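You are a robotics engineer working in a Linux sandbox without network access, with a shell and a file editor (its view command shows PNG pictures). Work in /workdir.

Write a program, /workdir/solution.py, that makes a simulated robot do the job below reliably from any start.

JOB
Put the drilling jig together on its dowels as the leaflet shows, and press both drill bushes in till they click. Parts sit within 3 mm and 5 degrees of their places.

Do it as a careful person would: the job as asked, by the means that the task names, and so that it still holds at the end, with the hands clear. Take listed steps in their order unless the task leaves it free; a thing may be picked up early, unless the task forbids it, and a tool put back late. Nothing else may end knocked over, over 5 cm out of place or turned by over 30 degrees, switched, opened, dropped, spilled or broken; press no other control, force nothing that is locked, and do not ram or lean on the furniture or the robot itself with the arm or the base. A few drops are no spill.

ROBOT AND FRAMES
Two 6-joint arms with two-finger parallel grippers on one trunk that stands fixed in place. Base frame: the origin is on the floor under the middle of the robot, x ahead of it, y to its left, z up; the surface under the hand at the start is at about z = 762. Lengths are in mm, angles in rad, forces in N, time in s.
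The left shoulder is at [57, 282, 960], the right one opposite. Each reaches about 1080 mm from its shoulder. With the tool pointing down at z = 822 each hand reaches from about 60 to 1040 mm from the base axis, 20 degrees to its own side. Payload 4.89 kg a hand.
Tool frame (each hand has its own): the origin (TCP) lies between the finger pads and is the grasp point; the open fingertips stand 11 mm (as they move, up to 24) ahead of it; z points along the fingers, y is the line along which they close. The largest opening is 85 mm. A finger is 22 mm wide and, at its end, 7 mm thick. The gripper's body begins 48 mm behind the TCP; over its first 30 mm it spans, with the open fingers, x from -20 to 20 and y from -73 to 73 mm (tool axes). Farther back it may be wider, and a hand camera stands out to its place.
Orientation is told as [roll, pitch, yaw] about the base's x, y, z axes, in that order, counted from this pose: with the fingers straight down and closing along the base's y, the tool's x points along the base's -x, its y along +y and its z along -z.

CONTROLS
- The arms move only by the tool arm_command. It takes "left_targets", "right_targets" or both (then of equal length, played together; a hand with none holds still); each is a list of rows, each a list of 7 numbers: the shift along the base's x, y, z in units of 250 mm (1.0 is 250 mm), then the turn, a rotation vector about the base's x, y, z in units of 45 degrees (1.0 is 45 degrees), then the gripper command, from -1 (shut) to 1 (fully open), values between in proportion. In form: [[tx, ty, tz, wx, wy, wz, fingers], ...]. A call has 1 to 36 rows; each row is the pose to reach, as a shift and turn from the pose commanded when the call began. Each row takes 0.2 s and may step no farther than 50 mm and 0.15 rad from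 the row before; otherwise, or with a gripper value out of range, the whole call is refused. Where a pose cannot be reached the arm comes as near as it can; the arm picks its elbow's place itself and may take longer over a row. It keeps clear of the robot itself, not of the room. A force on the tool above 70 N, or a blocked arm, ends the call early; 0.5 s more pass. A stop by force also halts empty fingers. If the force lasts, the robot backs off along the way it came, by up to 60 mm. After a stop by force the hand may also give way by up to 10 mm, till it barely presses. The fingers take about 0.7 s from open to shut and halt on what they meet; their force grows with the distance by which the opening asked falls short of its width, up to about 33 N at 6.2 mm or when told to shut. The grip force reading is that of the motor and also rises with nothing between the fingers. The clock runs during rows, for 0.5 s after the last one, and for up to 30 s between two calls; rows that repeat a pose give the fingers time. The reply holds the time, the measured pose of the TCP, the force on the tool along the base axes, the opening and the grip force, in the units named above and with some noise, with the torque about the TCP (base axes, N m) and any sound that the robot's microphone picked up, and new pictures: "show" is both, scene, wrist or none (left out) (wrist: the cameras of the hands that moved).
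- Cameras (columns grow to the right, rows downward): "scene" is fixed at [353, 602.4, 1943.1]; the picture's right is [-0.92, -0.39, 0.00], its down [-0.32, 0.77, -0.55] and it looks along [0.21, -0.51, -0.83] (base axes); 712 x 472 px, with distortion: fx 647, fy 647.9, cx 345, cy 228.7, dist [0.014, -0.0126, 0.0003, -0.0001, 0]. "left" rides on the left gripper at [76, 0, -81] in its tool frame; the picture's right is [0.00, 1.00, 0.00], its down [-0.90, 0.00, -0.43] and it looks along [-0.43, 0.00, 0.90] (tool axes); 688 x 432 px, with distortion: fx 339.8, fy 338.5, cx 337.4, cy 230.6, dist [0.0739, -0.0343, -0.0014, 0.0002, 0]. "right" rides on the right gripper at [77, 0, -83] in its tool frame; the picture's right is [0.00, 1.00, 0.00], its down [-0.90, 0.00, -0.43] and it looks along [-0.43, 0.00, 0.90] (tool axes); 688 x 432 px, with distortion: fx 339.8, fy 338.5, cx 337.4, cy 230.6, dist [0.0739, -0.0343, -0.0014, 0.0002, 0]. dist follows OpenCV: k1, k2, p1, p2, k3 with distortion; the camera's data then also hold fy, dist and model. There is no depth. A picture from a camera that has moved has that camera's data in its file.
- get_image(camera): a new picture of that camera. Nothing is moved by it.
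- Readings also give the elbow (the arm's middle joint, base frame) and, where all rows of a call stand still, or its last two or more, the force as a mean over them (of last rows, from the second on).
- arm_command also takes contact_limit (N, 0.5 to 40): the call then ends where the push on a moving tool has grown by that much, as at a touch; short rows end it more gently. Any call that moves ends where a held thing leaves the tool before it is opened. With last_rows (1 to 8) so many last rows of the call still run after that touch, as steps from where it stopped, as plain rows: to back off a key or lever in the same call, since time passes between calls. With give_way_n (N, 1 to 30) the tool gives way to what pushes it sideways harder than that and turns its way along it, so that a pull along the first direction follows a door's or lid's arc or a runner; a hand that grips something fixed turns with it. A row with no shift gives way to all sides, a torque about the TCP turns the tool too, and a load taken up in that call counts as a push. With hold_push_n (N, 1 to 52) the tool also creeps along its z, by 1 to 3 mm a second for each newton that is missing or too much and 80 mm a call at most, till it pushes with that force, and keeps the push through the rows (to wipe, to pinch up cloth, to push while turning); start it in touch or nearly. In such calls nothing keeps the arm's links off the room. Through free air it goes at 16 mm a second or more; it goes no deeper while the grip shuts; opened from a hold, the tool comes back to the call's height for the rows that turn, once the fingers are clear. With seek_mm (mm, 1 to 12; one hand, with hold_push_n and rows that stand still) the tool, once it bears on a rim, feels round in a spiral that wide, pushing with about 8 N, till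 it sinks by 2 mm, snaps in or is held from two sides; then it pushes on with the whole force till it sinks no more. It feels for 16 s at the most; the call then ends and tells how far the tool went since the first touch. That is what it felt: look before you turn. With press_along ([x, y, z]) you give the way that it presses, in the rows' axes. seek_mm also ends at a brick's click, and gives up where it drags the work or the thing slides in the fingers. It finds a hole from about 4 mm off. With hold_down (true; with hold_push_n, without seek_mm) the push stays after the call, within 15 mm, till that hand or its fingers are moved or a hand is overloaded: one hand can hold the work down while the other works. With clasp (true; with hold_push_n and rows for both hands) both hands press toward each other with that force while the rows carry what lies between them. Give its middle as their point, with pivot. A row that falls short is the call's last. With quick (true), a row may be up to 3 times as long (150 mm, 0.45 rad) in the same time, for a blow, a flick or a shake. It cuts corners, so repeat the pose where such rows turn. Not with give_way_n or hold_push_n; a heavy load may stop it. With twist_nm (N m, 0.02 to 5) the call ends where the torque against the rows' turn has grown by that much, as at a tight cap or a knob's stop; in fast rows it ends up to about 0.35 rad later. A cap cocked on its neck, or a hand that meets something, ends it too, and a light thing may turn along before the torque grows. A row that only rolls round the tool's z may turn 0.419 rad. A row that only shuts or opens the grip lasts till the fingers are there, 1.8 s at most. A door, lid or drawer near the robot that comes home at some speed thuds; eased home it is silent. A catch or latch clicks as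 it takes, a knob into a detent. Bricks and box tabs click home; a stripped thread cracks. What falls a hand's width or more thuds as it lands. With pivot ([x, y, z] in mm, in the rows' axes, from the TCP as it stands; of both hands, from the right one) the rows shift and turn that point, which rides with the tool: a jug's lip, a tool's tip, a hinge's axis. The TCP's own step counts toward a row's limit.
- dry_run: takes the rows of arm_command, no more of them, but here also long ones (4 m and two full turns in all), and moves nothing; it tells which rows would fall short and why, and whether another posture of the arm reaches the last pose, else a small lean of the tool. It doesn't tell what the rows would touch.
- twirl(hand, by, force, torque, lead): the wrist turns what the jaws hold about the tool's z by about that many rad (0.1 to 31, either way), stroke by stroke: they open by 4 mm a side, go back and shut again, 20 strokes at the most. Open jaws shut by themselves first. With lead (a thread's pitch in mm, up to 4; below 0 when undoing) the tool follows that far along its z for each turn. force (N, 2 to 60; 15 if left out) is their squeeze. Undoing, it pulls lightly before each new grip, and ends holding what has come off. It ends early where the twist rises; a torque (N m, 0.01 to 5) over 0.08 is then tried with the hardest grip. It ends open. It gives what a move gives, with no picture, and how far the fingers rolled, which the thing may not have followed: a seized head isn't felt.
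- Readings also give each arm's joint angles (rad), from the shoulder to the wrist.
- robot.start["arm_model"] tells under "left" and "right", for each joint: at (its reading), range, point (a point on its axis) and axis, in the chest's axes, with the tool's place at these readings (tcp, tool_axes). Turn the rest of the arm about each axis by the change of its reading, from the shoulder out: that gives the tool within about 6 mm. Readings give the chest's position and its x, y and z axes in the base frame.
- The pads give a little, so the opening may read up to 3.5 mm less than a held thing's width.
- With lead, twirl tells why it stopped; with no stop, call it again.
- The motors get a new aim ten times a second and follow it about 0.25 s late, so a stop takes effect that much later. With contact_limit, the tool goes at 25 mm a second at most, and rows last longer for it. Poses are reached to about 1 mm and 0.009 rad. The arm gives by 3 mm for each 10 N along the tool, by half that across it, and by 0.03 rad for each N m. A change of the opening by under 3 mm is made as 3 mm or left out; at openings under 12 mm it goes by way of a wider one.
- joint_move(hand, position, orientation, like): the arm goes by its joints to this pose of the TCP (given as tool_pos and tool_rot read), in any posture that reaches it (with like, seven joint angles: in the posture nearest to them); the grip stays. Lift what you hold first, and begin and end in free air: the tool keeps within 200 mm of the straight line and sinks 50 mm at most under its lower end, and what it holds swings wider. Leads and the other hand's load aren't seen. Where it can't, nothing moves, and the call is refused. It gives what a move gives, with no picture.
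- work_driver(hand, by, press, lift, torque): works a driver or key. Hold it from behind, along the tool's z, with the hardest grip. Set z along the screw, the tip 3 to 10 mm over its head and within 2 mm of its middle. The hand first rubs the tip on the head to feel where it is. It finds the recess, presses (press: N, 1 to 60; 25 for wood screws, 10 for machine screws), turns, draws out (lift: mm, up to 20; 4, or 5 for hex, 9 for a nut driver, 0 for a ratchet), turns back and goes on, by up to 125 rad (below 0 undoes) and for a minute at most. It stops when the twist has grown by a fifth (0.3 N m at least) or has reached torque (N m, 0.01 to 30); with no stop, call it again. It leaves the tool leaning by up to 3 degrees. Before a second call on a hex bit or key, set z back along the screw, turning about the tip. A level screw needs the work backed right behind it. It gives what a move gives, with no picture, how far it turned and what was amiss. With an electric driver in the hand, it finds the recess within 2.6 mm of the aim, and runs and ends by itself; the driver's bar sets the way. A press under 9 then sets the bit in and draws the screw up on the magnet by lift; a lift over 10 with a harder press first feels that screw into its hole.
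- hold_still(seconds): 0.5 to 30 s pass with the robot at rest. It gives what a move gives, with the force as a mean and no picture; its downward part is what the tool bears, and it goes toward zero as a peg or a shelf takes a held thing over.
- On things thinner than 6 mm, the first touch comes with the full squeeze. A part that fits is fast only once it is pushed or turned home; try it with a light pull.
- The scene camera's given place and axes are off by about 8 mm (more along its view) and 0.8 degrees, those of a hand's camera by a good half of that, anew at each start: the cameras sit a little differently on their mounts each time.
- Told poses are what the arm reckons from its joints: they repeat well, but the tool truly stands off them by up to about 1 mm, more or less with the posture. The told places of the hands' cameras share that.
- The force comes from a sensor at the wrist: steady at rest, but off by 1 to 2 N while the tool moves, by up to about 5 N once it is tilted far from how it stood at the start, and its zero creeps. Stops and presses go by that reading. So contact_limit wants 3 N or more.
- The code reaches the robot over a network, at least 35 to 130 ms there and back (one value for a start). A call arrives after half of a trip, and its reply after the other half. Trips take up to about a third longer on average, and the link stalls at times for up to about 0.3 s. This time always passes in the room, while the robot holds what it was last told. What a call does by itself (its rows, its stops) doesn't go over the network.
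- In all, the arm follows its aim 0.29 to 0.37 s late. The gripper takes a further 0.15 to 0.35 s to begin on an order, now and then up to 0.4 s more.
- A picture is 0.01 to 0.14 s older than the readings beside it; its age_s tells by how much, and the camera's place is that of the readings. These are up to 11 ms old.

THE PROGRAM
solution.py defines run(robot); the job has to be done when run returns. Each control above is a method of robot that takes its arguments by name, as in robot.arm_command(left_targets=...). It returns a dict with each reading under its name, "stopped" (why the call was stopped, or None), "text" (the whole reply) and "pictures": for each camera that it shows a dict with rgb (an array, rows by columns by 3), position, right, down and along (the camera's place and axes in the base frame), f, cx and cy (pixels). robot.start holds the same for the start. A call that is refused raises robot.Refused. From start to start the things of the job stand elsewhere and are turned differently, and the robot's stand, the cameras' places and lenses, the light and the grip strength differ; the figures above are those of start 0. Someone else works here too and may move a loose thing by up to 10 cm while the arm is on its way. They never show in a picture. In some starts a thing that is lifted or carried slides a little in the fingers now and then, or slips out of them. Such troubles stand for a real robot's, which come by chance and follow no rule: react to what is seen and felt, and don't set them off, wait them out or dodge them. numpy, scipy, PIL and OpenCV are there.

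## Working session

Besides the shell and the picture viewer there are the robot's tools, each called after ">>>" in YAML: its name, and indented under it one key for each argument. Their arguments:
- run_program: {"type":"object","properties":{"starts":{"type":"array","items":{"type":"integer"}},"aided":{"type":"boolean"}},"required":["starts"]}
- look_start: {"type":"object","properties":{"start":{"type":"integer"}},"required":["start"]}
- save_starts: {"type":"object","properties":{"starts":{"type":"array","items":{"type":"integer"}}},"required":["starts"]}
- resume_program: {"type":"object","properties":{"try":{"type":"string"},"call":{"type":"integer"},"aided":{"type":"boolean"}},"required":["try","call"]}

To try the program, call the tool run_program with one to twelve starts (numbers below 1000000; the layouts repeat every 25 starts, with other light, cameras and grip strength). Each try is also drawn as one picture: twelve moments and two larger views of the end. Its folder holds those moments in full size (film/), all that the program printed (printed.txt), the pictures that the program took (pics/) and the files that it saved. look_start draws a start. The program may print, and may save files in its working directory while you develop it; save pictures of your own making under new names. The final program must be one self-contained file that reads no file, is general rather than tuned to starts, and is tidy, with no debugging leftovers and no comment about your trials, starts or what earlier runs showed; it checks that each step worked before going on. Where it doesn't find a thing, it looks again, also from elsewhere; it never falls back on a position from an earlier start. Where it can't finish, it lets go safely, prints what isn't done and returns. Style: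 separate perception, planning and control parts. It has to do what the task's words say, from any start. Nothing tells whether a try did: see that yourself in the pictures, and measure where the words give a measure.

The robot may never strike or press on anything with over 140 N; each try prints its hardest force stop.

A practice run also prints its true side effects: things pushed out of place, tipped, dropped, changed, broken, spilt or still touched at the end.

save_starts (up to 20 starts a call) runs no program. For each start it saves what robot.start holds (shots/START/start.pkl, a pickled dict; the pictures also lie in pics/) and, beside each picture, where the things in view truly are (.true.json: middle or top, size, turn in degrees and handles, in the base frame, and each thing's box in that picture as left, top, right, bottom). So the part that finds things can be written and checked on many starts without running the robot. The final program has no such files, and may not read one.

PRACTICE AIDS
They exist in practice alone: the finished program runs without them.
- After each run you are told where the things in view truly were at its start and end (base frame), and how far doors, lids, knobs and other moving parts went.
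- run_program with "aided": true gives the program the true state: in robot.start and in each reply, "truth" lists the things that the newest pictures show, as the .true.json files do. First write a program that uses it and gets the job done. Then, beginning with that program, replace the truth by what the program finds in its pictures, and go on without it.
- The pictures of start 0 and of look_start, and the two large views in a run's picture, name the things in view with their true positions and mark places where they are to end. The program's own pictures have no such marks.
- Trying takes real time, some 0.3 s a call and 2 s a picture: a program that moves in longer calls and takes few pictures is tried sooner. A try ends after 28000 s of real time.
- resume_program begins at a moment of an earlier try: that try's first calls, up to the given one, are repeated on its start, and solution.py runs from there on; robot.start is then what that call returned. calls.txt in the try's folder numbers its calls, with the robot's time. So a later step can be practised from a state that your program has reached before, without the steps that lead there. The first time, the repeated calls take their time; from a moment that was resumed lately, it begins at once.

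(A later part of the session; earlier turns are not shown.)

>>> run_program:
  starts: [29,28,75,35,58,27,38,47,48,40]
  aided: true

```text
start 29: the program ran to its end; ended at 861 s after 515 calls; force stops 0; side effects: none; picture: runs/016_start29/film.png
truly, at the start (base frame, mm): backing pad middle [722.0, -173.0, 784.0], turned 103.0 degrees; backing pad middle [778.0, -215.0, 784.0], turned -90.0 degrees; long dowel middle [660.0, 310.0, 804.0], turned -90.0 degrees; long dowel middle [660.0, 268.0, 804.0], turned -90.0 degrees; long dowel middle [660.0, 226.0, 804.0], turned -90.0 degrees; long dowel middle [715.0, 310.0, 804.0], turned -90.0 degrees; long dowel middle [715.0, 268.0, 804.0], turned -90.0 degrees; long dowel middle [715.0, 226.0, 804.0], turned -90.0 degrees; long fence middle [865.0, 50.0, 789.0], turned -90.0 degrees; short guide middle [878.0, 279.0, 789.0], turned -169.0 degrees; end stop middle [776.0, -316.0, 775.0], turned 176.0 degrees; bush bridge middle [846.0, -131.0, 780.0], turned 92.0 degrees; drill bush middle [858.0, -277.0, 784.0], turned 118.0 degrees; drill bush middle [801.0, -58.0, 784.0], turned 64.0 degrees; jig base middle [715.0, 30.0, 786.0], turned -90.0 degrees; drilling jig board middle [750.0, 30.0, 778.0], turned -90.0 degrees
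truly, at the end (base frame, mm): backing pad middle [715.0, 101.0, 800.0], turned 90.0 degrees; backing pad middle [715.0, -55.0, 800.0], turned -90.0 degrees; long dowel middle [683.0, 154.0, 812.0], turned -90.0 degrees; long dowel middle [683.0, 101.0, 812.0], turned -32.0 degrees; long dowel middle [683.0, 41.0, 812.0], turned -45.0 degrees; long dowel middle [748.0, 155.0, 812.0], turned -99.0 degrees; long dowel middle [748.0, 101.0, 812.0], turned -34.0 degrees; long dowel middle [747.0, -59.0, 812.0], turned -34.0 degrees; long fence middle [748.0, 21.0, 813.0], turned -90.0 degrees; short guide middle [683.0, 71.0, 813.0], turned 90.0 degrees; end stop middle [716.0, 155.0, 813.0], turned -179.0 degrees; bush bridge middle [716.0, 102.0, 834.0], turned 90.0 degrees; drill bush middle [716.0, 86.0, 840.0], turned 177.0 degrees; drill bush middle [716.0, 118.0, 840.0], turned 60.0 degrees
truly, parts that move: extraction switch turns from 0 (shut) to 90 (open) degrees: 0 at the start, 0 to 0 on the way, 0 at the end; drill power switch turns from 0 (shut) to 90 (open) degrees: 0 at the start, 0 to 0 on the way, 0 at the end
Step 12: the bush bridge slipped out of the fingers.
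The jig is put together.

start 28: the program ran to its end; ended at 1903 s after 1180 calls; force stops 0; side effects: none; picture: runs/016_start28/film.png
truly, at the start (base frame, mm): backing pad middle [1012.0, -411.0, 780.0], turned -118.0 degrees; backing pad middle [819.0, -314.0, 784.0], turned 95.0 degrees; long dowel middle [760.0, 160.0, 804.0], turned -90.0 degrees; long dowel middle [760.0, 118.0, 804.0], turned -90.0 degrees; long dowel middle [760.0, 76.0, 804.0], turned -90.0 degrees; long dowel middle [815.0, 160.0, 804.0], turned -90.0 degrees; long dowel middle [815.0, 118.0, 804.0], turned -90.0 degrees; long dowel middle [815.0, 76.0, 804.0], turned -90.0 degrees; long fence middle [940.0, -306.0, 789.0], turned 96.0 degrees; short guide middle [957.0, 55.0, 789.0], turned -107.0 degrees; end stop middle [687.0, -35.0, 786.0], turned 131.0 degrees; bush bridge middle [713.0, -249.0, 780.0], turned 5.0 degrees; drill bush middle [653.0, -327.0, 772.0], turned -51.0 degrees; drill bush middle [774.0, -341.0, 784.0], turned 95.0 degrees; jig base middle [815.0, -120.0, 786.0], turned -90.0 degrees
truly, at the end (base frame, mm): backing pad middle [815.0, -49.0, 800.0], turned -90.0 degrees; backing pad middle [815.0, -204.0, 800.0], turned -90.0 degrees; long dowel middle [848.0, 5.0, 812.0], turned -90.0 degrees; long dowel middle [848.0, -50.0, 812.0], turned -146.0 degrees; long dowel middle [848.0, -212.0, 814.0], turned -147.0 degrees; long dowel middle [783.0, -109.0, 812.0], turned -45.0 degrees; long dowel middle [783.0, -49.0, 812.0], turned -30.0 degrees; long dowel middle [783.0, 5.0, 812.0], turned -105.0 degrees; long fence middle [848.0, -135.0, 839.0], turned -89.0 degrees; short guide middle [957.0, 55.0, 789.0],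 turned -107.0 degrees; end stop middle [687.0, -35.0, 786.0], turned 131.0 degrees; bush bridge middle [713.0, -249.0, 780.0], turned 5.0 degrees; drill bush middle [653.0, -327.0, 772.0], turned -51.0 degrees; drill bush middle [774.0, -341.0, 784.0], turned 95.0 degrees
truly, parts that move: extraction switch turns from 0 (shut) to 90 (open) degrees: 0 at the start, 0 to 0 on the way, 0 at the end
Step 2: the backing pad isn't home.
Step 2: the backing pad isn't home.
Step 9: the long fence isn't home.
Step 9: no long fence is to be seen.
Step 9: no long fence is to be seen.
Step 9: no long fence is to be seen.
Step 9: no long fence is to be seen.
Step 9: no long fence is to be seen.
Step 9: no long fence is to be seen.
Step 9: no long fence is to be seen.
Step 9: no long fence is to be seen.
Step 9: no long fence is to be seen.
Step 9: no long fence is to be seen.
Step 9: no long fence is to be seen.
Step 9: no long fence is to be seen.
Step 9: no long fence is to be seen.
Giving up: step 9 can't be done.
Not done: step 9 (long fence), step 10 (short guide), step 11 (end stop), step 12 (bush bridge), step 13 (drill bush), step 14 (drill bush).

start 75: the program ran to its end; ended at 732 s after 468 calls; force stops 0; side effects: none; picture: runs/016_start75/film.png
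truly, at the start (base frame, mm): backing pad middle [588.0, -177.0, 781.0], turned 20.0 degrees; backing pad middle [697.0, -350.0, 784.0], turned 142.0 degrees; long dowel middle [660.0, 210.0, 804.0], turned -90.0 degrees; long dowel middle [660.0, 168.0, 804.0], turned -90.0 degrees; long dowel middle [660.0, 126.0, 804.0], turned -90.0 degrees; long dowel middle [715.0, 210.0, 804.0], turned -90.0 degrees; long dowel middle [715.0, 168.0, 804.0], turned -90.0 degrees; long dowel middle [715.0, 126.0, 804.0], turned -90.0 degrees; long fence middle [865.0, -50.0, 789.0], turned -90.0 degrees; short guide middle [796.0, 228.0, 789.0], turned 119.0 degrees; end stop middle [813.0, -70.0, 789.0], turned -90.0 degrees; bush bridge middle [858.0, -295.0, 780.0], turned 0.0 degrees; drill bush middle [695.0, -282.0, 784.0], turned 81.0 degrees; drill bush middle [790.0, -408.0, 772.0], turned 2.0 degrees; drill bit middle [850.0, 381.0, 826.0], turned -90.0 degrees; drill bit middle [850.0, 433.0, 826.0], turned -90.0 degrees
truly, at the end (base frame, mm): backing pad middle [716.0, 0.0, 800.0], turned -90.0 degrees; backing pad middle [716.0, -155.0, 800.0], turned -90.0 degrees; long dowel middle [683.0, 54.0, 812.0], turned -105.0 degrees; long dowel middle [683.0, 0.0, 812.0], turned -32.0 degrees; long dowel middle [748.0, -160.0, 812.0], turned -146.0 degrees; long dowel middle [683.0, -60.0, 812.0], turned -123.0 degrees; long dowel middle [748.0, 54.0, 812.0], turned -60.0 degrees; long dowel middle [748.0, 0.0, 812.0], turned -34.0 degrees; long fence middle [749.0, -80.0, 813.0], turned -90.0 degrees; short guide middle [683.0, -31.0, 813.0], turned 91.0 degrees; end stop middle [716.0, 54.0, 813.0], turned -180.0 degrees; bush bridge middle [716.0, 0.0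, 834.0], turned -90.0 degrees; drill bush middle [716.0, 16.0, 840.0], turned 104.0 degrees; drill bush middle [716.0, -16.0, 840.0], turned 92.0 degrees
truly, parts that move: extraction switch turns from 0 (shut) to 90 (open) degrees: 0 at the start, 0 to 0 on the way, 0 at the end
Step 12: the bush bridge slipped out of the fingers.
The jig is put together.

start 35: the program ran to its end; ended at 849 s after 510 calls; force stops 0; side effects: none; picture: runs/016_start35/film.png
truly, at the start (base frame, mm): backing pad middle [692.0, -59.0, 782.0], turned -163.0 degrees; backing pad middle [879.0, -125.0, 784.0], turned 122.0 degrees; long dowel middle [760.0, 360.0, 804.0], turned -90.0 degrees; long dowel middle [760.0, 318.0, 804.0], turned -90.0 degrees; long dowel middle [760.0, 276.0, 804.0], turned -90.0 degrees; long dowel middle [815.0, 360.0, 804.0], turned -90.0 degrees; long dowel middle [815.0, 318.0, 804.0], turned -90.0 degrees; long dowel middle [815.0, 276.0, 804.0], turned -90.0 degrees; long fence middle [965.0, 100.0, 789.0], turned -90.0 degrees; short guide middle [910.0, 305.0, 789.0], turned -90.0 degrees; end stop middle [970.0, 345.0, 789.0], turned -61.0 degrees; bush bridge middle [958.0, -145.0, 780.0], turned 0.0 degrees; drill bush middle [891.0, -271.0, 772.0], turned -172.0 degrees; drill bush middle [766.0, -225.0, 785.0], turned 88.0 degrees; jig base middle [815.0, 80.0, 786.0], turned -90.0 degrees; drilling jig board middle [850.0, 80.0, 778.0], turned -90.0 degrees
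truly, at the end (base frame, mm): backing pad middle [816.0, 151.0, 800.0], turned 90.0 degrees; backing pad middle [815.0, -5.0, 800.0], turned 90.0 degrees; long dowel middle [848.0, -10.0, 812.0], turned -146.0 degrees; long dowel middle [848.0, 204.0, 812.0], turned -150.0 degrees; long dowel middle [784.0, 90.0, 812.0], turned -105.0 degrees; long dowel middle [848.0, 150.0, 812.0], turned -147.0 degrees; long dowel middle [783.0, 150.0, 812.0], turned -150.0 degrees; long dowel middle [783.0, 204.0, 812.0], turned -90.0 degrees; long fence middle [849.0, 69.0, 813.0], turned -90.0 degrees; short guide middle [783.0, 120.0, 813.0], turned 90.0 degrees; end stop middle [816.0, 204.0, 813.0], turned 180.0 degrees; bush bridge middle [816.0, 150.0, 834.0], turned -91.0 degrees; drill bush middle [816.0, 134.0, 840.0], turned 124.0 degrees; drill bush middle [816.0, 166.0, 840.0], turned 117.0 degrees
truly, parts that move: extraction switch turns from 0 (shut) to 90 (open) degrees: 0 at the start, 0 to 0 on the way, 0 at the end; drill power switch turns from 0 (shut) to 90 (open) degrees: 0 at the start, 0 to 0 on the way, 0 at the end
Step 1: the backing pad isn't where it was.
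The jig is put together.

start 58: the program ran to its end; ended at 719 s after 456 calls; force stops 0; side effects: none; picture: runs/016_start58/film.png
truly, at the start (base frame, mm): backing pad middle [860.0, -189.0, 784.0], turned 163.0 degrees; backing pad middle [846.0, -126.0, 784.0], turned 180.0 degrees; long dowel middle [660.0, 260.0, 804.0], turned -90.0 degrees; long dowel middle [660.0, 218.0, 804.0], turned -90.0 degrees; long dowel middle [660.0, 176.0, 804.0], turned -90.0 degrees; long dowel middle [715.0, 260.0, 804.0], turned -90.0 degrees; long dowel middle [715.0, 218.0, 804.0], turned -90.0 degrees; long dowel middle [715.0, 176.0, 804.0], turned -90.0 degrees; long fence middle [863.0, 64.0, 789.0], turned -90.0 degrees; short guide middle [813.0, 250.0, 789.0], turned -170.0 degrees; end stop middle [608.0, -148.0, 789.0], turned -100.0 degrees; bush bridge middle [879.0, -295.0, 780.0], turned 75.0 degrees; drill bush middle [587.0, 3.0, 772.0], turned 52.0 degrees; drill bush middle [796.0, -243.0, 784.0], turned -71.0 degrees; jig base middle [715.0, -20.0, 786.0], turned -90.0 degrees; drilling jig board middle [750.0, -20.0, 778.0], turned -90.0 degrees
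truly, at the end (base frame, mm): backing pad middle [714.0, -105.0, 800.0], turned -90.0 degrees; backing pad middle [715.0, 51.0, 800.0], turned -90.0 degrees; long dowel middle [682.0, 104.0, 812.0], turned -105.0 degrees; long dowel middle [682.0, 51.0, 812.0], turned -33.0 degrees; long dowel middle [747.0, -110.0, 812.0], turned -149.0 degrees; long dowel middle [682.0, -10.0, 812.0], turned -120.0 degrees; long dowel middle [747.0, 104.0, 812.0], turned -45.0 degrees; long dowel middle [747.0, 51.0, 812.0], turned -31.0 degrees; long fence middle [747.0, -29.0, 813.0], turned -90.0 degrees; short guide middle [683.0, 21.0, 813.0], turned 90.0 degrees; end stop middle [715.0, 105.0, 813.0], turned 0.0 degrees; bush bridge middle [714.0, 52.0, 834.0], turned 90.0 degrees; drill bush middle [714.0, 36.0, 840.0], turned 101.0 degrees; drill bush middle [714.0, 68.0, 840.0], turned -42.0 degrees
truly, parts that move: extraction switch turns from 0 (shut) to 90 (open) degrees: 0 at the start, 0 to 0 on the way, 0 at the end
The jig is put together.

start 27: the program ran to its end; ended at 752 s after 483 calls; force stops 0; side effects: none; picture: runs/016_start27/film.png
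truly, at the start (base frame, mm): backing pad middle [912.0, -99.0, 784.0], turned -101.0 degrees; backing pad middle [686.0, -245.0, 778.0], turned 89.0 degrees; long dowel middle [760.0, 310.0, 804.0], turned -90.0 degrees; long dowel middle [760.0, 268.0, 804.0], turned -90.0 degrees; long dowel middle [760.0, 226.0, 804.0], turned -90.0 degrees; long dowel middle [815.0, 310.0, 804.0], turned -90.0 degrees; long dowel middle [815.0, 268.0, 804.0], turned -90.0 degrees; long dowel middle [815.0, 226.0, 804.0], turned -90.0 degrees; long fence middle [965.0, 50.0, 789.0], turned -90.0 degrees; short guide middle [945.0, 330.0, 789.0], turned -74.0 degrees; end stop middle [860.0, -191.0, 789.0], turned 36.0 degrees; bush bridge middle [982.0, -246.0, 780.0], turned 125.0 degrees; drill bush middle [776.0, -178.0, 784.0], turned 144.0 degrees; drill bush middle [714.0, -49.0, 784.0], turned 36.0 degrees; drill bit middle [950.0, 481.0, 826.0], turned -90.0 degrees; jig base middle [815.0, 30.0, 786.0], turned -90.0 degrees
truly, at the end (base frame, mm): backing pad middle [815.0, 101.0, 800.0], turned -90.0 degrees; backing pad middle [815.0, -55.0, 800.0], turned 90.0 degrees; long dowel middle [784.0, 40.0, 812.0], turned -105.0 degrees; long dowel middle [848.0, 155.0, 812.0], turned -47.0 degrees; long dowel middle [848.0, 101.0, 812.0], turned -30.0 degrees; long dowel middle [783.0, 100.0, 812.0], turned -150.0 degrees; long dowel middle [783.0, 155.0, 812.0], turned -105.0 degrees; long dowel middle [848.0, -59.0, 812.0], turned -89.0 degrees; long fence middle [848.0, 20.0, 813.0], turned -90.0 degrees; short guide middle [783.0, 70.0, 813.0], turned 91.0 degrees; end stop middle [816.0, 155.0, 813.0], turned 0.0 degrees; bush bridge middle [816.0, 101.0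, 834.0], turned 91.0 degrees; drill bush middle [817.0, 85.0, 840.0], turned -155.0 degrees; drill bush middle [816.0, 117.0, 840.0], turned 54.0 degrees
truly, parts that move: extraction switch turns from 0 (shut) to 90 (open) degrees: 0 at the start, 0 to 0 on the way, 0 at the end
The jig is put together.

start 38: the program ran to its end; ended at 760 s after 498 calls; force stops 0; side effects: none; picture: runs/016_start38/film.png
truly, at the start (base frame, mm): backing pad middle [737.0, -257.0, 781.0], turned -166.0 degrees; backing pad middle [949.0, -392.0, 781.0], turned 145.0 degrees; long dowel middle [810.0, 210.0, 804.0], turned -90.0 degrees; long dowel middle [810.0, 168.0, 804.0], turned -90.0 degrees; long dowel middle [810.0, 126.0, 804.0], turned -90.0 degrees; long dowel middle [865.0, 210.0, 804.0], turned -90.0 degrees; long dowel middle [865.0, 168.0, 804.0], turned -90.0 degrees; long dowel middle [865.0, 126.0, 804.0], turned -90.0 degrees; long fence middle [1015.0, -50.0, 789.0], turned -90.0 degrees; short guide middle [986.0, 197.0, 789.0], turned 17.0 degrees; end stop middle [736.0, -105.0, 786.0], turned 47.0 degrees; bush bridge middle [1060.0, -351.0, 778.0], turned 111.0 degrees; drill bush middle [848.0, -253.0, 784.0], turned -88.0 degrees; drill bush middle [940.0, -296.0, 784.0], turned 166.0 degrees
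truly, at the end (base frame, mm): backing pad middle [865.0, -156.0, 800.0], turned -90.0 degrees; backing pad middle [865.0, 0.0, 800.0], turned 90.0 degrees; long dowel middle [897.0, -1.0, 812.0], turned -90.0 degrees; long dowel middle [898.0, 54.0, 812.0], turned -90.0 degrees; long dowel middle [898.0, -161.0, 812.0], turned -121.0 degrees; long dowel middle [833.0, -61.0, 812.0], turned -90.0 degrees; long dowel middle [832.0, -1.0, 812.0], turned -33.0 degrees; long dowel middle [833.0, 53.0, 812.0], turned -105.0 degrees; long fence middle [897.0, -81.0, 813.0], turned -90.0 degrees; short guide middle [833.0, -31.0, 813.0], turned -90.0 degrees; end stop middle [865.0, 53.0, 813.0], turned 0.0 degrees; bush bridge middle [864.0, -2.0, 834.0], turned 90.0 degrees; drill bush middle [864.0, 14.0, 840.0], turned -57.0 degrees; drill bush middle [864.0, -18.0, 840.0], turned -132.0 degrees
truly, parts that move: extraction switch turns from 0 (shut) to 90 (open) degrees: 0 at the start, 0 to 0 on the way, 0 at the end
The jig is put together.

start 47: the program ran to its end; ended at 849 s after 541 calls; force stops 0; side effects: none; picture: runs/016_start47/film.png
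truly, at the start (base frame, mm): backing pad middle [816.0, -291.0, 779.0], turned -1.0 degrees; backing pad middle [947.0, -141.0, 784.0], turned 71.0 degrees; long dowel middle [760.0, 310.0, 804.0], turned -90.0 degrees; long dowel middle [760.0, 268.0, 804.0], turned -90.0 degrees; long dowel middle [760.0, 226.0, 804.0], turned -90.0 degrees; long dowel middle [815.0, 310.0, 804.0], turned -90.0 degrees; long dowel middle [815.0, 268.0, 804.0], turned -90.0 degrees; long dowel middle [815.0, 226.0, 804.0], turned -90.0 degrees; long fence middle [965.0, 50.0, 789.0], turned -90.0 degrees; short guide middle [955.0, 311.0, 789.0], turned 24.0 degrees; end stop middle [913.0, -17.0, 789.0], turned -76.0 degrees; bush bridge middle [972.0, -255.0, 780.0], turned 38.0 degrees; drill bush middle [855.0, -142.0, 784.0], turned -27.0 degrees; drill bush middle [715.0, 5.0, 784.0], turned 167.0 degrees; jig base middle [815.0, 30.0, 786.0], turned -90.0 degrees
truly, at the end (base frame, mm): backing pad middle [815.0, -55.0, 800.0], turned 90.0 degrees; backing pad middle [815.0, 100.0, 800.0], turned 90.0 degrees; long dowel middle [783.0, 154.0, 812.0], turned -90.0 degrees; long dowel middle [848.0, 100.0, 812.0], turned -90.0 degrees; long dowel middle [847.0, -60.0, 812.0], turned -90.0 degrees; long dowel middle [848.0, 154.0, 812.0], turned -163.0 degrees; long dowel middle [782.0, 100.0, 812.0], turned -76.0 degrees; long dowel middle [782.0, 40.0, 812.0], turned -43.0 degrees; long fence middle [848.0, 20.0, 813.0], turned -90.0 degrees; short guide middle [782.0, 70.0, 813.0], turned -90.0 degrees; end stop middle [816.0, 154.0, 813.0], turned 0.0 degrees; bush bridge middle [815.0, 100.0, 834.0], turned 89.0 degrees; drill bush middle [815.0, 84.0, 840.0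], turned -26.0 degrees; drill bush middle [815.0, 116.0, 840.0], turned 166.0 degrees
truly, parts that move: extraction switch turns from 0 (shut) to 90 (open) degrees: 0 at the start, 0 to 0 on the way, 0 at the end; drill power switch turns from 0 (shut) to 90 (open) degrees: 0 at the start, 0 to 0 on the way, 0 at the end
The jig is put together.

start 48: the program ran to its end; ended at 785 s after 507 calls; force stops 0; side effects: none; picture: runs/016_start48/film.png
truly, at the start (base frame, mm): backing pad middle [856.0, -339.0, 784.0], turned 83.0 degrees; backing pad middle [762.0, -218.0, 784.0], turned 55.0 degrees; long dowel middle [810.0, 210.0, 804.0], turned -90.0 degrees; long dowel middle [810.0, 168.0, 804.0], turned -90.0 degrees; long dowel middle [810.0, 126.0, 804.0], turned -90.0 degrees; long dowel middle [865.0, 210.0, 804.0], turned -90.0 degrees; long dowel middle [865.0, 168.0, 804.0], turned -90.0 degrees; long dowel middle [865.0, 126.0, 804.0], turned -90.0 degrees; long fence middle [987.0, -108.0, 789.0], turned 93.0 degrees; short guide middle [767.0, 21.0, 789.0], turned 89.0 degrees; end stop middle [973.0, 174.0, 789.0], turned 130.0 degrees; bush bridge middle [959.0, -320.0, 780.0], turned 28.0 degrees; drill bush middle [756.0, -379.0, 784.0], turned 36.0 degrees; drill bush middle [756.0, -82.0, 784.0], turned 76.0 degrees
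truly, at the end (base frame, mm): backing pad middle [865.0, -155.0, 800.0], turned 90.0 degrees; backing pad middle [865.0, 0.0, 800.0], turned 90.0 degrees; long dowel middle [897.0, -1.0, 812.0], turned -90.0 degrees; long dowel middle [897.0, 54.0, 812.0], turned -106.0 degrees; long dowel middle [897.0, -160.0, 812.0], turned -123.0 degrees; long dowel middle [832.0, -61.0, 812.0], turned -90.0 degrees; long dowel middle [832.0, 0.0, 812.0], turned -33.0 degrees; long dowel middle [832.0, 53.0, 813.0], turned -90.0 degrees; long fence middle [897.0, -81.0, 813.0], turned 90.0 degrees; short guide middle [832.0, -31.0, 813.0], turned 90.0 degrees; end stop middle [865.0, 53.0, 813.0], turned -179.0 degrees; bush bridge middle [864.0, 0.0, 834.0], turned 89.0 degrees; drill bush middle [864.0, -16.0, 840.0], turned 28.0 degrees; drill bush middle [864.0, 16.0, 840.0], turned 91.0 degrees
truly, parts that move: extraction switch turns from 0 (shut) to 90 (open) degrees: 0 at the start, 0 to 0 on the way, 0 at the end
The jig is put together.

start 40: the program ran to its end; ended at 693 s after 471 calls; force stops 0; side effects: none; picture: runs/016_start40/film.png
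truly, at the start (base frame, mm): backing pad middle [789.0, -212.0, 784.0], turned -109.0 degrees; backing pad middle [591.0, -165.0, 781.0], turned -76.0 degrees; long dowel middle [660.0, 310.0, 804.0], turned -90.0 degrees; long dowel middle [660.0, 268.0, 804.0], turned -90.0 degrees; long dowel middle [660.0, 226.0, 804.0], turned -90.0 degrees; long dowel middle [715.0, 310.0, 804.0], turned -90.0 degrees; long dowel middle [715.0, 268.0, 804.0], turned -90.0 degrees; long dowel middle [715.0, 226.0, 804.0], turned -90.0 degrees; long fence middle [872.0, 110.0, 789.0], turned 92.0 degrees; short guide middle [805.0, 329.0, 789.0], turned -124.0 degrees; end stop middle [619.0, 166.0, 789.0], turned -104.0 degrees; bush bridge middle [907.0, -258.0, 779.0], turned 75.0 degrees; drill bush middle [605.0, -235.0, 784.0], turned 101.0 degrees; drill bush middle [645.0, -245.0, 787.0], turned -90.0 degrees; jig base middle [715.0, 30.0, 786.0], turned -90.0 degrees; drilling jig board middle [750.0, 30.0, 778.0], turned -90.0 degrees
truly, at the end (base frame, mm): backing pad middle [715.0, -55.0, 800.0], turned -90.0 degrees; backing pad middle [715.0, 100.0, 800.0], turned -90.0 degrees; long dowel middle [683.0, 154.0, 812.0], turned -105.0 degrees; long dowel middle [683.0, 40.0, 812.0], turned -44.0 degrees; long dowel middle [683.0, 100.0, 812.0], turned -90.0 degrees; long dowel middle [748.0, 154.0, 812.0], turned -105.0 degrees; long dowel middle [748.0, 100.0, 812.0], turned -33.0 degrees; long dowel middle [748.0, -60.0, 812.0], turned -30.0 degrees; long fence middle [748.0, 20.0, 813.0], turned 90.0 degrees; short guide middle [683.0, 70.0, 813.0], turned 90.0 degrees; end stop middle [716.0, 154.0, 813.0], turned 180.0 degrees; bush bridge middle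 [715.0, 101.0, 834.0], turned 90.0 degrees; drill bush middle [715.0, 117.0, 840.0], turned 100.0 degrees; drill bush middle [715.0, 85.0, 840.0], turned -29.0 degrees
truly, parts that move: extraction switch turns from 0 (shut) to 90 (open) degrees: 0 at the start, 0 to 0 on the way, 0 at the end; drill power switch turns from 0 (shut) to 90 (open) degrees: 0 at the start, 0 to 0 on the way, 0 at the end
The jig is put together.
```

```bash
cd /workdir; python tmp/brief.py 016; grep -h " final " runs/016*/log.txt | awk '{k=$2; if(!(k in m)||$3<m[k]){m[k]=$3;n[k]=$5}} END{for(k=0;k<14;k++) printf "%d:%s/%s ",k,m[k],n[k]; print ""}'; grep -h "calibration views" runs/016*/log.txt | sort | uniq -c
```

```text
27 (L2) |2 S10 m9 p55:0 |4 S0 |5 m-0 |7 m10 p55:-0 |12 slid[0.1,-0.1,0.7,2.8] p55:0 |13 p55:1 END 752.3 MEM 366
28 (L3) |0 S-1 |1 m1 p55:7 <the backing pad isn't home> + p55:4 <the backing pad isn't home> + |3 S1 |4 m0 |7 m10 p55:0 |8 m30 p55:29 <the long fence isn't home> + <no long fence is to be seen> + <no long fence is to be seen> + <no long fence is to be seen> + <no long fence is to be seen> + <no long fence is to be seen> + <no long fence is to be seen> + <no long fence is to be seen> + <no long fence is to be seen> + <no long fence is to be seen> + <no long fence is to be seen> + <no long fence is to be seen> + <no long fence is to be seen> + <no long fence is to be seen> GAVE UP s END 1902. MEM 420
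29 (L4) |0 S-2 |4 S12 m9 p55:-0 |7 m9 p55:-0 |10 stop + stop + S-1 |11 <the bush bridge slipped out of the fingers> + |12 m-0 |13 p55:0 END 861.0 MEM 389
35 (L10) |0 <the backing pad isn't where it was> + |3 S0 |5 m9 p55:0 |7 m-1 |11 slid[1.7,0.0,3.3,1.0] |12 slid[-0.8,0.1,-0.6,4.9] m2 p55:1 |13 slid[-0.5,-0.1,-0.8,8.8] stop + slid[0.3,0.0,0.4,3.8] stop + m1 END 849.0 MEM 378
38 (L13) |3 m8 p55:0 |4 m-0 |5 m8 p55:0 |7 m-0 |8 slid[-2.3,0.2,-3.2,0.9] |9 S-1 |12 m-0 p55:1 |13 m1 p55:0 END 760.2 MEM 346
40 (L15) |4 m-0 |6 m-0 |7 m9 p55:-0 |12 p55:-0 |13 p55:0 END 693.2 MEM 389
47 (L22) |2 S11 m10 p55:1 |3 m1 |4 S11 m10 p55:1 |6 m10 p55:0 |7 drag + m10 p55:0 |9 S-0 |10 stop + |11 S-0 |12 m0 |13 p55:0 END 849.4 MEM 485
48 (L23) |3 m-0 |4 m9 p55:0 |5 m9 p55:0 |7 m8 p55:0 |9 S43 |12 p55:1 |13 S1 p55:0 END 784.9 MEM 361
58 (L8) |1 S-1 |7 m0 |12 slid[-0.9,-0.0,0.5,4.3] p55:-0 |13 stop + p55:-0 END 719.1 MEM 382
75 (L0) |0 slid[-1.0,-0.1,3.2,0.9] S-1 |7 m-0 |11 <the bush bridge slipped out of the fingers> + |12 m-1 |13 slid[-1.2,-0.0,1.3,6.4] m2 p55:-0 END 731.7 MEM 387
0:0.85/184 1:0.53/29 2:0.75/60 3:0.84/27 4:0.76/65 5:0.94/65 6:0.00/3 7:0.73/51 8:0.81/221 9:0.84/163 10:0.80/165 11:0.75/341 12:0.75/171 13:0.76/179 
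     20   calibration views 4
```

```bash
cd /workdir; sed -n '/STEP 1 try 0/,/STEP 2 try 0/p' runs/016_start28/log.txt | grep -v "stock" | cut -c1-185; sed -n '/STEP 8 try 0/,/STEP 8 try 2/p' runs/016_start28/log.txt | grep -v "stock" | cut -c1-185
```

```text
STEP 1 try 0 t 168 call 102
  take backing pad right lean 12 skew -0.2 w 60 cost 4.4 sup 0.45 merit 0.44 [ 0.9 -0.2  0.1 -0.1  0.0 -0.2] at [ 198.0 -291.0  -18.0] TRUE[-2.0 -0.7 -0.5] T19
   gap 62.0 F [-0.5 -0.5  0.3] off [ 0.0 -0.4 -0.4  0.0 -0.2  0.1]
   held sup 0.25 n 188 [ 0.1  0.0 -0.1  0.3] TRUE[-0.9 -2.1 -0.1] T10  home True lean 30
   jig sup 0.89 n 314 [-0.1  0.5  0.5 -0.0 -0.0  0.0]
   aligned [ 0.3  0.5 12.4  0.1 -0.0 -0.0] entry [0.0 0.0]
   down h 5.1 [-0.4  0.1] F [-0.4 -2.1  0.6] LIM TRUE[0.0 0.0 6.0] T16
      push [ 0.0  0.0 -5.1] [-0.2  0.2 -2.1]
      push [-0.1 -0.0 -5.0] [-0.7 -0.8  2.6]
      push [-0.7 -0.0 -4.5] [-0.6 -1.4  7.0]
      push [-0.8  0.2 -4.0] [ 1.3 -0.8 10.4]
      push [-1.2  0.4 -1.4] [ 4.4 -0.7 12.0]
      push [-1.2  0.4 -1.3] [ 3.6 -0.5 15.7]
      push [-1.1  0.3 -1.1] [ 4.0 -2.9 20.9]
   more h 1.2 [ 0.5 -0.3] F [ 0.5 -1.5  0.5]  TRUE[0.0 0.0 4.0] T15
   press 8 h 7.2 [ 0.3 -0.3] F [-0.7 -0.2  1.3] LIM TRUE[0.0 0.0 4.0] T15
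      push [-0.3  0.3 -6.9] [-0.2 -0.3  1.8]
      push [-0.3  0.3 -6.8] [-1.7 -1.0  6.5]
      push [-0.1  0.2 -6.7] [ 0.7 -1.4 11.7]
      push [ 0.0  0.2 -6.6] [-0.4 -1.8 16.9]
      push [ 0.0  0.2 -6.5] [-3.1 -1.0 22.8]
      push [ 0.0  0.2 -6.4] [-4.1 -3.3 28.0]
      push [ 0.1  0.2 -6.4] [-2.7 -2.3 30.7]
      push [ 0.0  0.2 -6.4] [-4.1 -2.9 35.9]
      push [ 0.1  0.2 -6.3] [-2.9 -2.2 40.7]
      push [ 0.0  0.3 -6.2] [-5.7 -1.3 46.4]
      push [ 0.1  0.2 -6.1] [-3.5 -1.9 50.7]
      push [ 0.1  0.2 -6.0] [-4.7 -2.4 56.2]
   press 55 h 7.0 [-0.2 -0.4] TRUE[0.0 0.0 4.0] T15
TROUBLE the backing pad isn't home
STEP 1 try 1 t 236 call 143
   jig sup 0.83 n 858 [ 0.0 -0.1  0.0 -0.0 -0.0 -0.1]
  spot backing pad 0.89 [-1.0 70.0  6.0] [-0.2  0.0  1.0]
   press 8 h 5.5 [-2.2  0.0] F [-1.0  0.1  1.7] LIM TRUE[-0.0  0.0  4.0] T15
      push [ 2.2 -0.0 -5.2] [-0.5 -0.2  1.4]
      push [ 2.2 -0.0 -5.1] [-1.1 -0.7  5.5]
      push [ 2.0 -0.0 -5.0] [-6.6 -1.4 11.1]
      push [ 1.9 -0.1 -5.1] [-8.1 -1.9 17.0]
      push [ 1.9 -0.0 -4.9] [-6.6 -1.3 22.0]
      push [ 1.9 -0.0 -4.9] [-8.4 -2.0 27.3]
      push [ 1.9 -0.0 -4.7] [-8.2 -1.7 32.1]
      push [ 1.9 -0.0 -4.7] [-9.3 -2.2 35.7]
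      push [ 2.0  0.2 -4.4] [-7.7 -1.4 40.2]
      push [ 2.1  0.2 -4.3] [-9.2 -2.1 45.7]
      push [ 2.1  0.2 -4.2] [-8.8 -1.4 50.1]
      push [ 2.2  0.2 -4.1] [-9.7 -4.0 55.5]
   press 55 h 3.6 [-2.5 -0.6] TRUE[-1.0  0.0  0.0] T0
TROUBLE the backing pad isn't home
STEP 1 try 2 t 270 call 169
   jig sup 0.87 n 744 [ 0.4  0.1 -0.2 -0.0 -0.0 -0.1]
  spot backing pad 0.9 [ 0.0 70.0  2.0] [-0.0  0.0  1.0]
   press 8 h 0.0 [ 0.1 -0.2] F [-0.3 -0.4  0.0] LIM TRUE[0.0 0.0 0.0] T0
   jig sup 0.98 n 151 [ 0.2 -0.1 -0.1 -0.0 -0.0 -0.0]
   check 0.96 n 70 [-0.5 -0.1 -0.2  0.2  1.3 -0.0] TRUE[0.0 0.0 0.0] T0
STEP 2 try 0 t 292 call 185
STEP 8 try 0 t 570 call 368
  take long fence right lean 1 skew 0 w 26 cost 0.4 sup 0.87 merit 0.86 [ 1.2  1.2 -0.4  0.1  0.1 -0.1] at [ 125.0 -187.0   -9.0] TRUE[-1.8 -1.3 -0.3] T0
   gap 26.0 F [-0.5 -0.3 -0.4] off [-0.1 -0.2  0.3  0.1 -0.1 -0.1]
   held sup 0.65 n 104 [-0.3  0.1  0.2 -0.1] TRUE[ 0.2 -1.0  0.3] T0  home True lean 0
   jig sup 0.87 n 236 [0.3 0.2 0.0 0.0 0.0 0.2]
   aligned [-0.3 -0.1 46.6 -0.2  0.0  0.2] entry [0.0 0.2]
   down h 33.4 [ 1.4 -0.8] F [-0.1  0.2  0.2] LIM TRUE[ 0.5 -4.2 34.0] T7
      push [  0.0   0.0 -33.4] [0.2 0.3 1.9]
      push [  0.5  -0.4 -33.4] [ 0.3 -1.8  5.9]
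      push [  0.0  -0.3 -33.0] [-0.2 -1.6 10.3]
      push [ -0.0   0.1 -31.9] [-0.2 -1.6 13.6]
      push [ -0.1   1.1 -29.3] [-0.7 -2.5 14.4]
      push [ -0.6   1.0 -29.1] [-2.2 -3.8 20.6]
   more h 29.5 [ 1.8 -2.0] F [-0.6 -0.7  0.5]  TRUE[ 1.5 -6.2 30.0] T9
   press 8 h 33.0 [ 0.1 -0.8] F [-0.7 -0.9  1.7] LIM TRUE[ 0.5 -6.0 30.0] T9
      push [ -0.1   0.8 -32.7] [-0.5 -1.2  2.6]
      push [  0.0   0.6 -32.5] [-0.7 -2.3  5.5]
      push [ -0.4   0.4 -32.3] [-1.0 -3.6 10.7]
      push [ -0.4   0.3 -32.0] [-0.8 -5.1 16.3]
      push [  0.1   0.8 -31.7] [-0.5 -4.2 19.0]
      push [ -0.1   1.0 -31.3] [-0.8 -5.7 23.8]
      push [ -0.9   1.3 -30.7] [-1.0 -6.0 27.2]
      push [ -0.4   1.6 -30.0] [-0.6 -7.2 32.3]
      push [ -0.3   1.9 -29.3] [-0.8 -8.2 36.0]
      push [  0.1   2.9 -27.9] [-1.3 -8.3 37.8]
      push [  0.2   2.9 -27.8] [-1.7 -7.3 42.7]
      push [  0.0   2.8 -27.8] [-2.9 -7.3 48.0]
      push [  0.0   2.8 -27.7] [-2.5 -6.7 52.4]
      push [ -0.2   2.7 -27.6] [-3.3 -7.1 57.8]
   press 55 h 29.0 [ 0.5 -2.6] TRUE[ 0.5 -7.0 25.0] T12
TROUBLE the long fence isn't home
STEP 8 try 1 t 636 call 412
   jig sup 0.55 n 1654 [ 0.1  1.0  0.0  0.0 -0.0 -0.0]
TROUBLE no long fence is to be seen
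STEP 8 try 2 t 719 call 471
```

```bash
cd /workdir; sed -n '/STEP 7 try 0/,/STEP 8 try 0/p' runs/016_start47/log.txt | grep -v "push" | cut -c1-185 | head -24; echo; sed -n '1,/STEP 0 try 2/p' runs/016_start35/log.txt | grep -v "dowel" | cut -c1-185 | head -30; echo; sed -n '/STEP 13 try 0/,/STEP 13 try 3/p' runs/016_start35/log.txt | grep -v "push\|final" | cut -c1-185; for s in 29 75; do sed -n '/STEP 11 try 0/,/STEP 12 try 0/p' runs/016_start$s/log.txt | grep  "take\|gap\|spot\|TROUB\|THUD\|STEP" | cut -c1-185; done
```

```text
STEP 7 try 0 t 448 call 285
  drag dowel left [-17.3  10.0   0.0] TRUE[ 22.4 -87.4  19.9] T1
   dragged [ 5.0 -2.8  7.4]  TRUE[ 22.4 -87.4  19.9] T1
STEP 7 try 1 t 467 call 289
   jig sup 0.91 n 732 [ 0.1  0.1 -0.0  0.0 -0.0  0.0]
  stock short guide 0.91 0.92 [140.0 281.0  -9.0]
  spot dowel 0.54 [-55.0 279.0   6.0] [-0.0  0.0  1.0]
  take dowel left lean 0 skew 0 w 10 cost 0.3 sup 0.53 merit 0.54 [ 0.4  0.2  0.0 -0.1  0.0 -0.0] at [-55.0 279.0   6.0] TRUE[-0.2  1.0 -0.2] T0
   gap 10.1 F [ 0.3 -0.1  0.3] off [ 0.1 -0.2  0.1 -0.3  0.1 -0.0]
   held sup 0.95 n 40 [-0.0 -0.0  0.1  0.0] TRUE[0.7 0.3 0.5] T0  home True lean 0
   jig sup 0.81 n 521 [-0.3  0.2  0.0 -0.0 -0.0 -0.0]
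   aligned [-0.5  0.3 19.0 -0.1 -0.1  0.0] entry [0.0 0.0]
   down h 13.4 [ 0.2 -0.0] F [-0.1 -0.7  0.9] LIM TRUE[ 0.5  1.0 13.0] T0
   more h 9.5 [ 0.7 -0.0] F [ 0.3 -0.7  0.6]  TRUE[ 0.5 -0.0  9.0] T0
   press 8 h 9.7 [0.1 0.1] F [ 0.1 -0.2  1.0] LIM TRUE[ 0.5 -0.0  9.0] T0
   press 55 h 0.1 [ 0.5 -0.2] TRUE[ 0.5 -0.0  0.0] T1
   jig sup 0.91 n 424 [ 0.1 -0.3  0.0 -0.0 -0.0 -0.0]
   check 0.97 n 53 [ 0.4 -0.3  0.0  0.3  0.6 -0.0] TRUE[ 0.5 -0.0  0.0] T1
STEP 8 try 0 t 532 call 339

  calibration views 4
  calibration views 4
  spot long fence 0.91 [150.0  20.0  -9.0] [-0.0 -0.0  1.0]
  spot short guide 0.91 [ 95.0 225.0  -8.0] [-0.0  0.0  1.0]
  spot end stop 0.85 [155.0 265.0  -8.0] [-0.0 -0.0  1.0]
  spot bush bridge 0.91 [ 143.0 -225.0  -18.0] [-0.0 -0.0  1.0]
  spot backing pad 0.87 [  64.0 -205.0  -14.0] [-0.0  0.0  1.0]
  spot backing pad 0.74 [-123.0 -138.0  -16.0] [-0.3 -0.0  1.0]
  spot drill bush 0.69 [ -49.0 -305.0  -14.0] [-0.1  0.1  1.0]
  spot drill bush 0.66 [  76.0 -350.0  -26.0] [ 0.0 -0.0 -1.0]
STEP 0 try 0 t 69 call 50
  take backing pad right lean 0 skew 0 w 60 cost 0.6 sup 0.07 merit 0.00 [ 0.3  0.3 -0.0  0.0 -0.0 -0.1] at [  64.0 -205.0  -14.0] TRUE[-79.0  -5.6  -0.1] T0
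TROUBLE the backing pad isn't where it was
STEP 0 try 1 t 90 call 53
   jig sup 0.96 n 189 [ 0.1  0.0  0.2 -0.0 -0.0 -0.0]
  stock bush bridge 0.94 0.95 [ 143.0 -225.0  -18.0]
  stock drill bush 0.54 0.56 [  76.0 -349.0  -26.0]
  spot backing pad 0.87 [ -15.0 -210.0  -14.0] [-0.0  0.0  1.0]
  take backing pad right lean 0 skew 0 w 60 cost 0.5 sup 0.81 merit 0.84 [0.0 0.3 0.4 0.3 0.1 0.1] at [ -15.0 -210.0  -14.0] TRUE[-0.2 -0.4  0.8] T0
   gap 60.0 F [-0.4 -0.5  3.1] off [-0.3  0.1 -0.9  0.0  0.1  0.2]
   held sup 0.85 n 154 [-0.0 -0.0  0.7 -0.6] TRUE[-0.9  0.3  1.7] T0  home True lean 0
   jig sup 0.90 n 215 [ 0.0 -0.0  0.1  0.0 -0.0 -0.0]
   aligned [ 0.0  0.9 10.9  0.2 -0.1 -0.1] entry [0.0 0.0]
   down h -1.5 [ 0.6 -0.0] F [ 0.0 -0.5  2.7]  TRUE[ 0.0 -0.0  0.0] T0
   press 8 h -0.2 [-0.0  0.1] F [-1.3 -1.5  1.6] LIM TRUE[ 0.0 -0.0  0.0] T0
   jig sup 0.97 n 183 [ 0.0  0.0  0.1  0.0 -0.0 -0.0]
   check 0.96 n 69 [-0.2  0.5 -0.2  0.4 -0.4  0.2] TRUE[0.0 0.0 0.0] T0
STEP 1 try 0 t 139 call 88
  take backing pad left lean 18 skew 0 w 34 cost 0.6 sup 0.74 merit 0.77 [ 0.1 -0.5  0.2 -0.1 -0.2 -0.3] at [-123.0 -138.0  -16.0] TRUE[0.0 0.1 0.8] T18
   gap 34.0 F [ 0.6  0.8 -0.2] off [-0.1 -0.4 -0.0 -0.2  0.1  0.1]

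STEP 13 try 0 t 707 call 437
  take drill bush right lean 60 skew 0 w 22 cost 9.0 sup 0.56 merit 0.49 [-0.1  0.5  0.1 -0.1 -0.1 -0.1] at [  76.0 -349.0  -26.0] TRUE[-0.3 -0.9 -0.6] T180
   gap 21.6 F [ 0.5  0.5 -1.5] off [ 0.4  0.3 -0.2  0.2 -0.1 -0.1]
   held sup 0.60 n 176 [-0.5 -0.1 -0.8  8.8] TRUE[0.4 0.5 0.6] T91  home False lean 30
   set at [-240.0 -280.0  -25.1] [-0.5  0.9 -0.2] [ 0.0 -0.1 -0.7] TRUE[0.9 1.5 0.7] T91
STEP 13 try 1 t 748 call 454
  take drill bush right lean 39 skew 0 w 22 cost 4.9 sup 0.40 merit 0.21 [-0.0 -1.7  0.7  3.8  0.0 -0.6] at [-240.0 -280.0  -24.0] TRUE[-0.3  0.7 -2.7] T90
   gap 22.1 F [-0.3 -0.6  0.8] off [-0.0 -0.4 -0.2  0.0  0.0  0.2]
   held sup 0.57 n 110 [0.3 0.0 0.4 3.8] TRUE[-0.5 -1.0 -2.2] T10  home False lean 60
   set at [-239.5 -280.7  -23.0] [0.0 0.1 1.0] [ 1.7 -2.9  1.7] TRUE[ 0.5  0.2 -1.4] T10
STEP 13 try 2 t 787 call 470
  take drill bush left lean 4 skew 0 w 22 cost 0.6 sup 0.56 merit 0.63 [ 2.2 -0.5  0.0  0.0 -0.0  0.2] at [-240.0 -281.0  -25.0] TRUE[ 0.3  0.1 -0.6] T0
   gap 21.6 F [0.9 0.9 0.3] off [ 0.3  0.1  0.2 -0.1  0.2  0.0]
   held sup 0.70 n 120 [ 0.1  0.0 -0.2  0.0] TRUE[-0.2  0.1 -0.9] T3  home True lean 0
   jig sup 0.72 n 1054 [-0.3 -0.2  0.0 -0.0  0.0 -0.0]
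   aligned [-0.1  0.1 14.0 -0.1 -0.1  0.0] entry [-0.3 -0.3]
   down h 2.3 [-0.1  0.3] F [0.1 0.9 2.0] LIM TRUE[0.3 0.3 1.3] T3
   more h 0.9 [-0.3  0.4] F [-0.1  1.0  3.0]  TRUE[0.3 0.3 0.3] T0
   press 8 h 0.7 [-0.1 -0.2] F [0.5 0.9 1.0] LIM TRUE[0.0 0.0 0.5] T0
   jig sup 0.70 n 666 [-0.2 -0.1  0.1  0.0  0.0 -0.1]
   check 0.70 n 56 [ 0.1 -0.3  0.0 -1.8 -1.2 -0.0] TRUE[0.0 0.0 0.5] T0
   jig sup 0.74 n 2398 [ 0.2  0.2  0.2  0.0 -0.0 -0.0]
END 849.0
MEM 378
STEP 11 try 0 t 685 call 401
  take bush bridge right lean 0 skew 0 w 58 cost 0.5 sup 0.91 merit 0.93 [-0.7 -0.9 -0.1 -0.0  0.0  0.1] at [ 130.0 -160.0  -18.0] TRUE[-0.4  0.9 -0.0] T0
   gap 57.9 F [-0.8 -1.6  1.9] off [-0.2 -0.2 -0.3 -0.1  0.0 -0.0]
TROUBLE the bush bridge slipped out of the fingers
STEP 11 try 1 t 704 call 410
  spot bush bridge 0.89 [ 131.0 -161.0  -18.0] [0.0 0.0 1.0]
  take bush bridge right lean 0 skew 0 w 58 cost 0.5 sup 0.90 merit 0.92 [-0.1 -0.4  0.2 -0.0 -0.1 -0.1] at [ 131.0 -161.0  -18.0] TRUE[-1.1  1.0 -0.1] T0
   gap 57.9 F [-0.1 -1.3 -0.2] off [-0.3  0.1 -0.4  0.0  0.1 -0.0]
STEP 12 try 0 t 753 call 445
STEP 11 try 0 t 560 call 353
  take bush bridge right lean 0 skew 0 w 58 cost 0.7 sup 0.88 merit 0.89 [ 0.1  1.6 -0.0 -0.1 -0.0  0.2] at [ 145.0 -225.0  -18.0] TRUE[1.2 0.6 0.2] T0
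   gap 58.1 F [ 0.2 -0.0  1.0] off [ 0.2  0.3 -0.1  0.1 -0.0  0.1]
TROUBLE the bush bridge slipped out of the fingers
STEP 11 try 1 t 573 call 360
  spot bush bridge 0.95 [ 145.0 -227.0  -18.0] [-0.0  0.0  1.0]
  take bush bridge right lean 0 skew 0 w 58 cost 0.7 sup 0.89 merit 0.90 [-0.1 -0.1  0.0 -0.1  0.1  0.1] at [ 145.0 -227.0  -18.0] TRUE[1.2 0.7 0.2] T0
   gap 58.1 F [ 0.4 -0.1  0.6] off [-0.0  0.3 -0.6 -0.0 -0.2  0.1]
STEP 12 try 0 t 625 call 395
```

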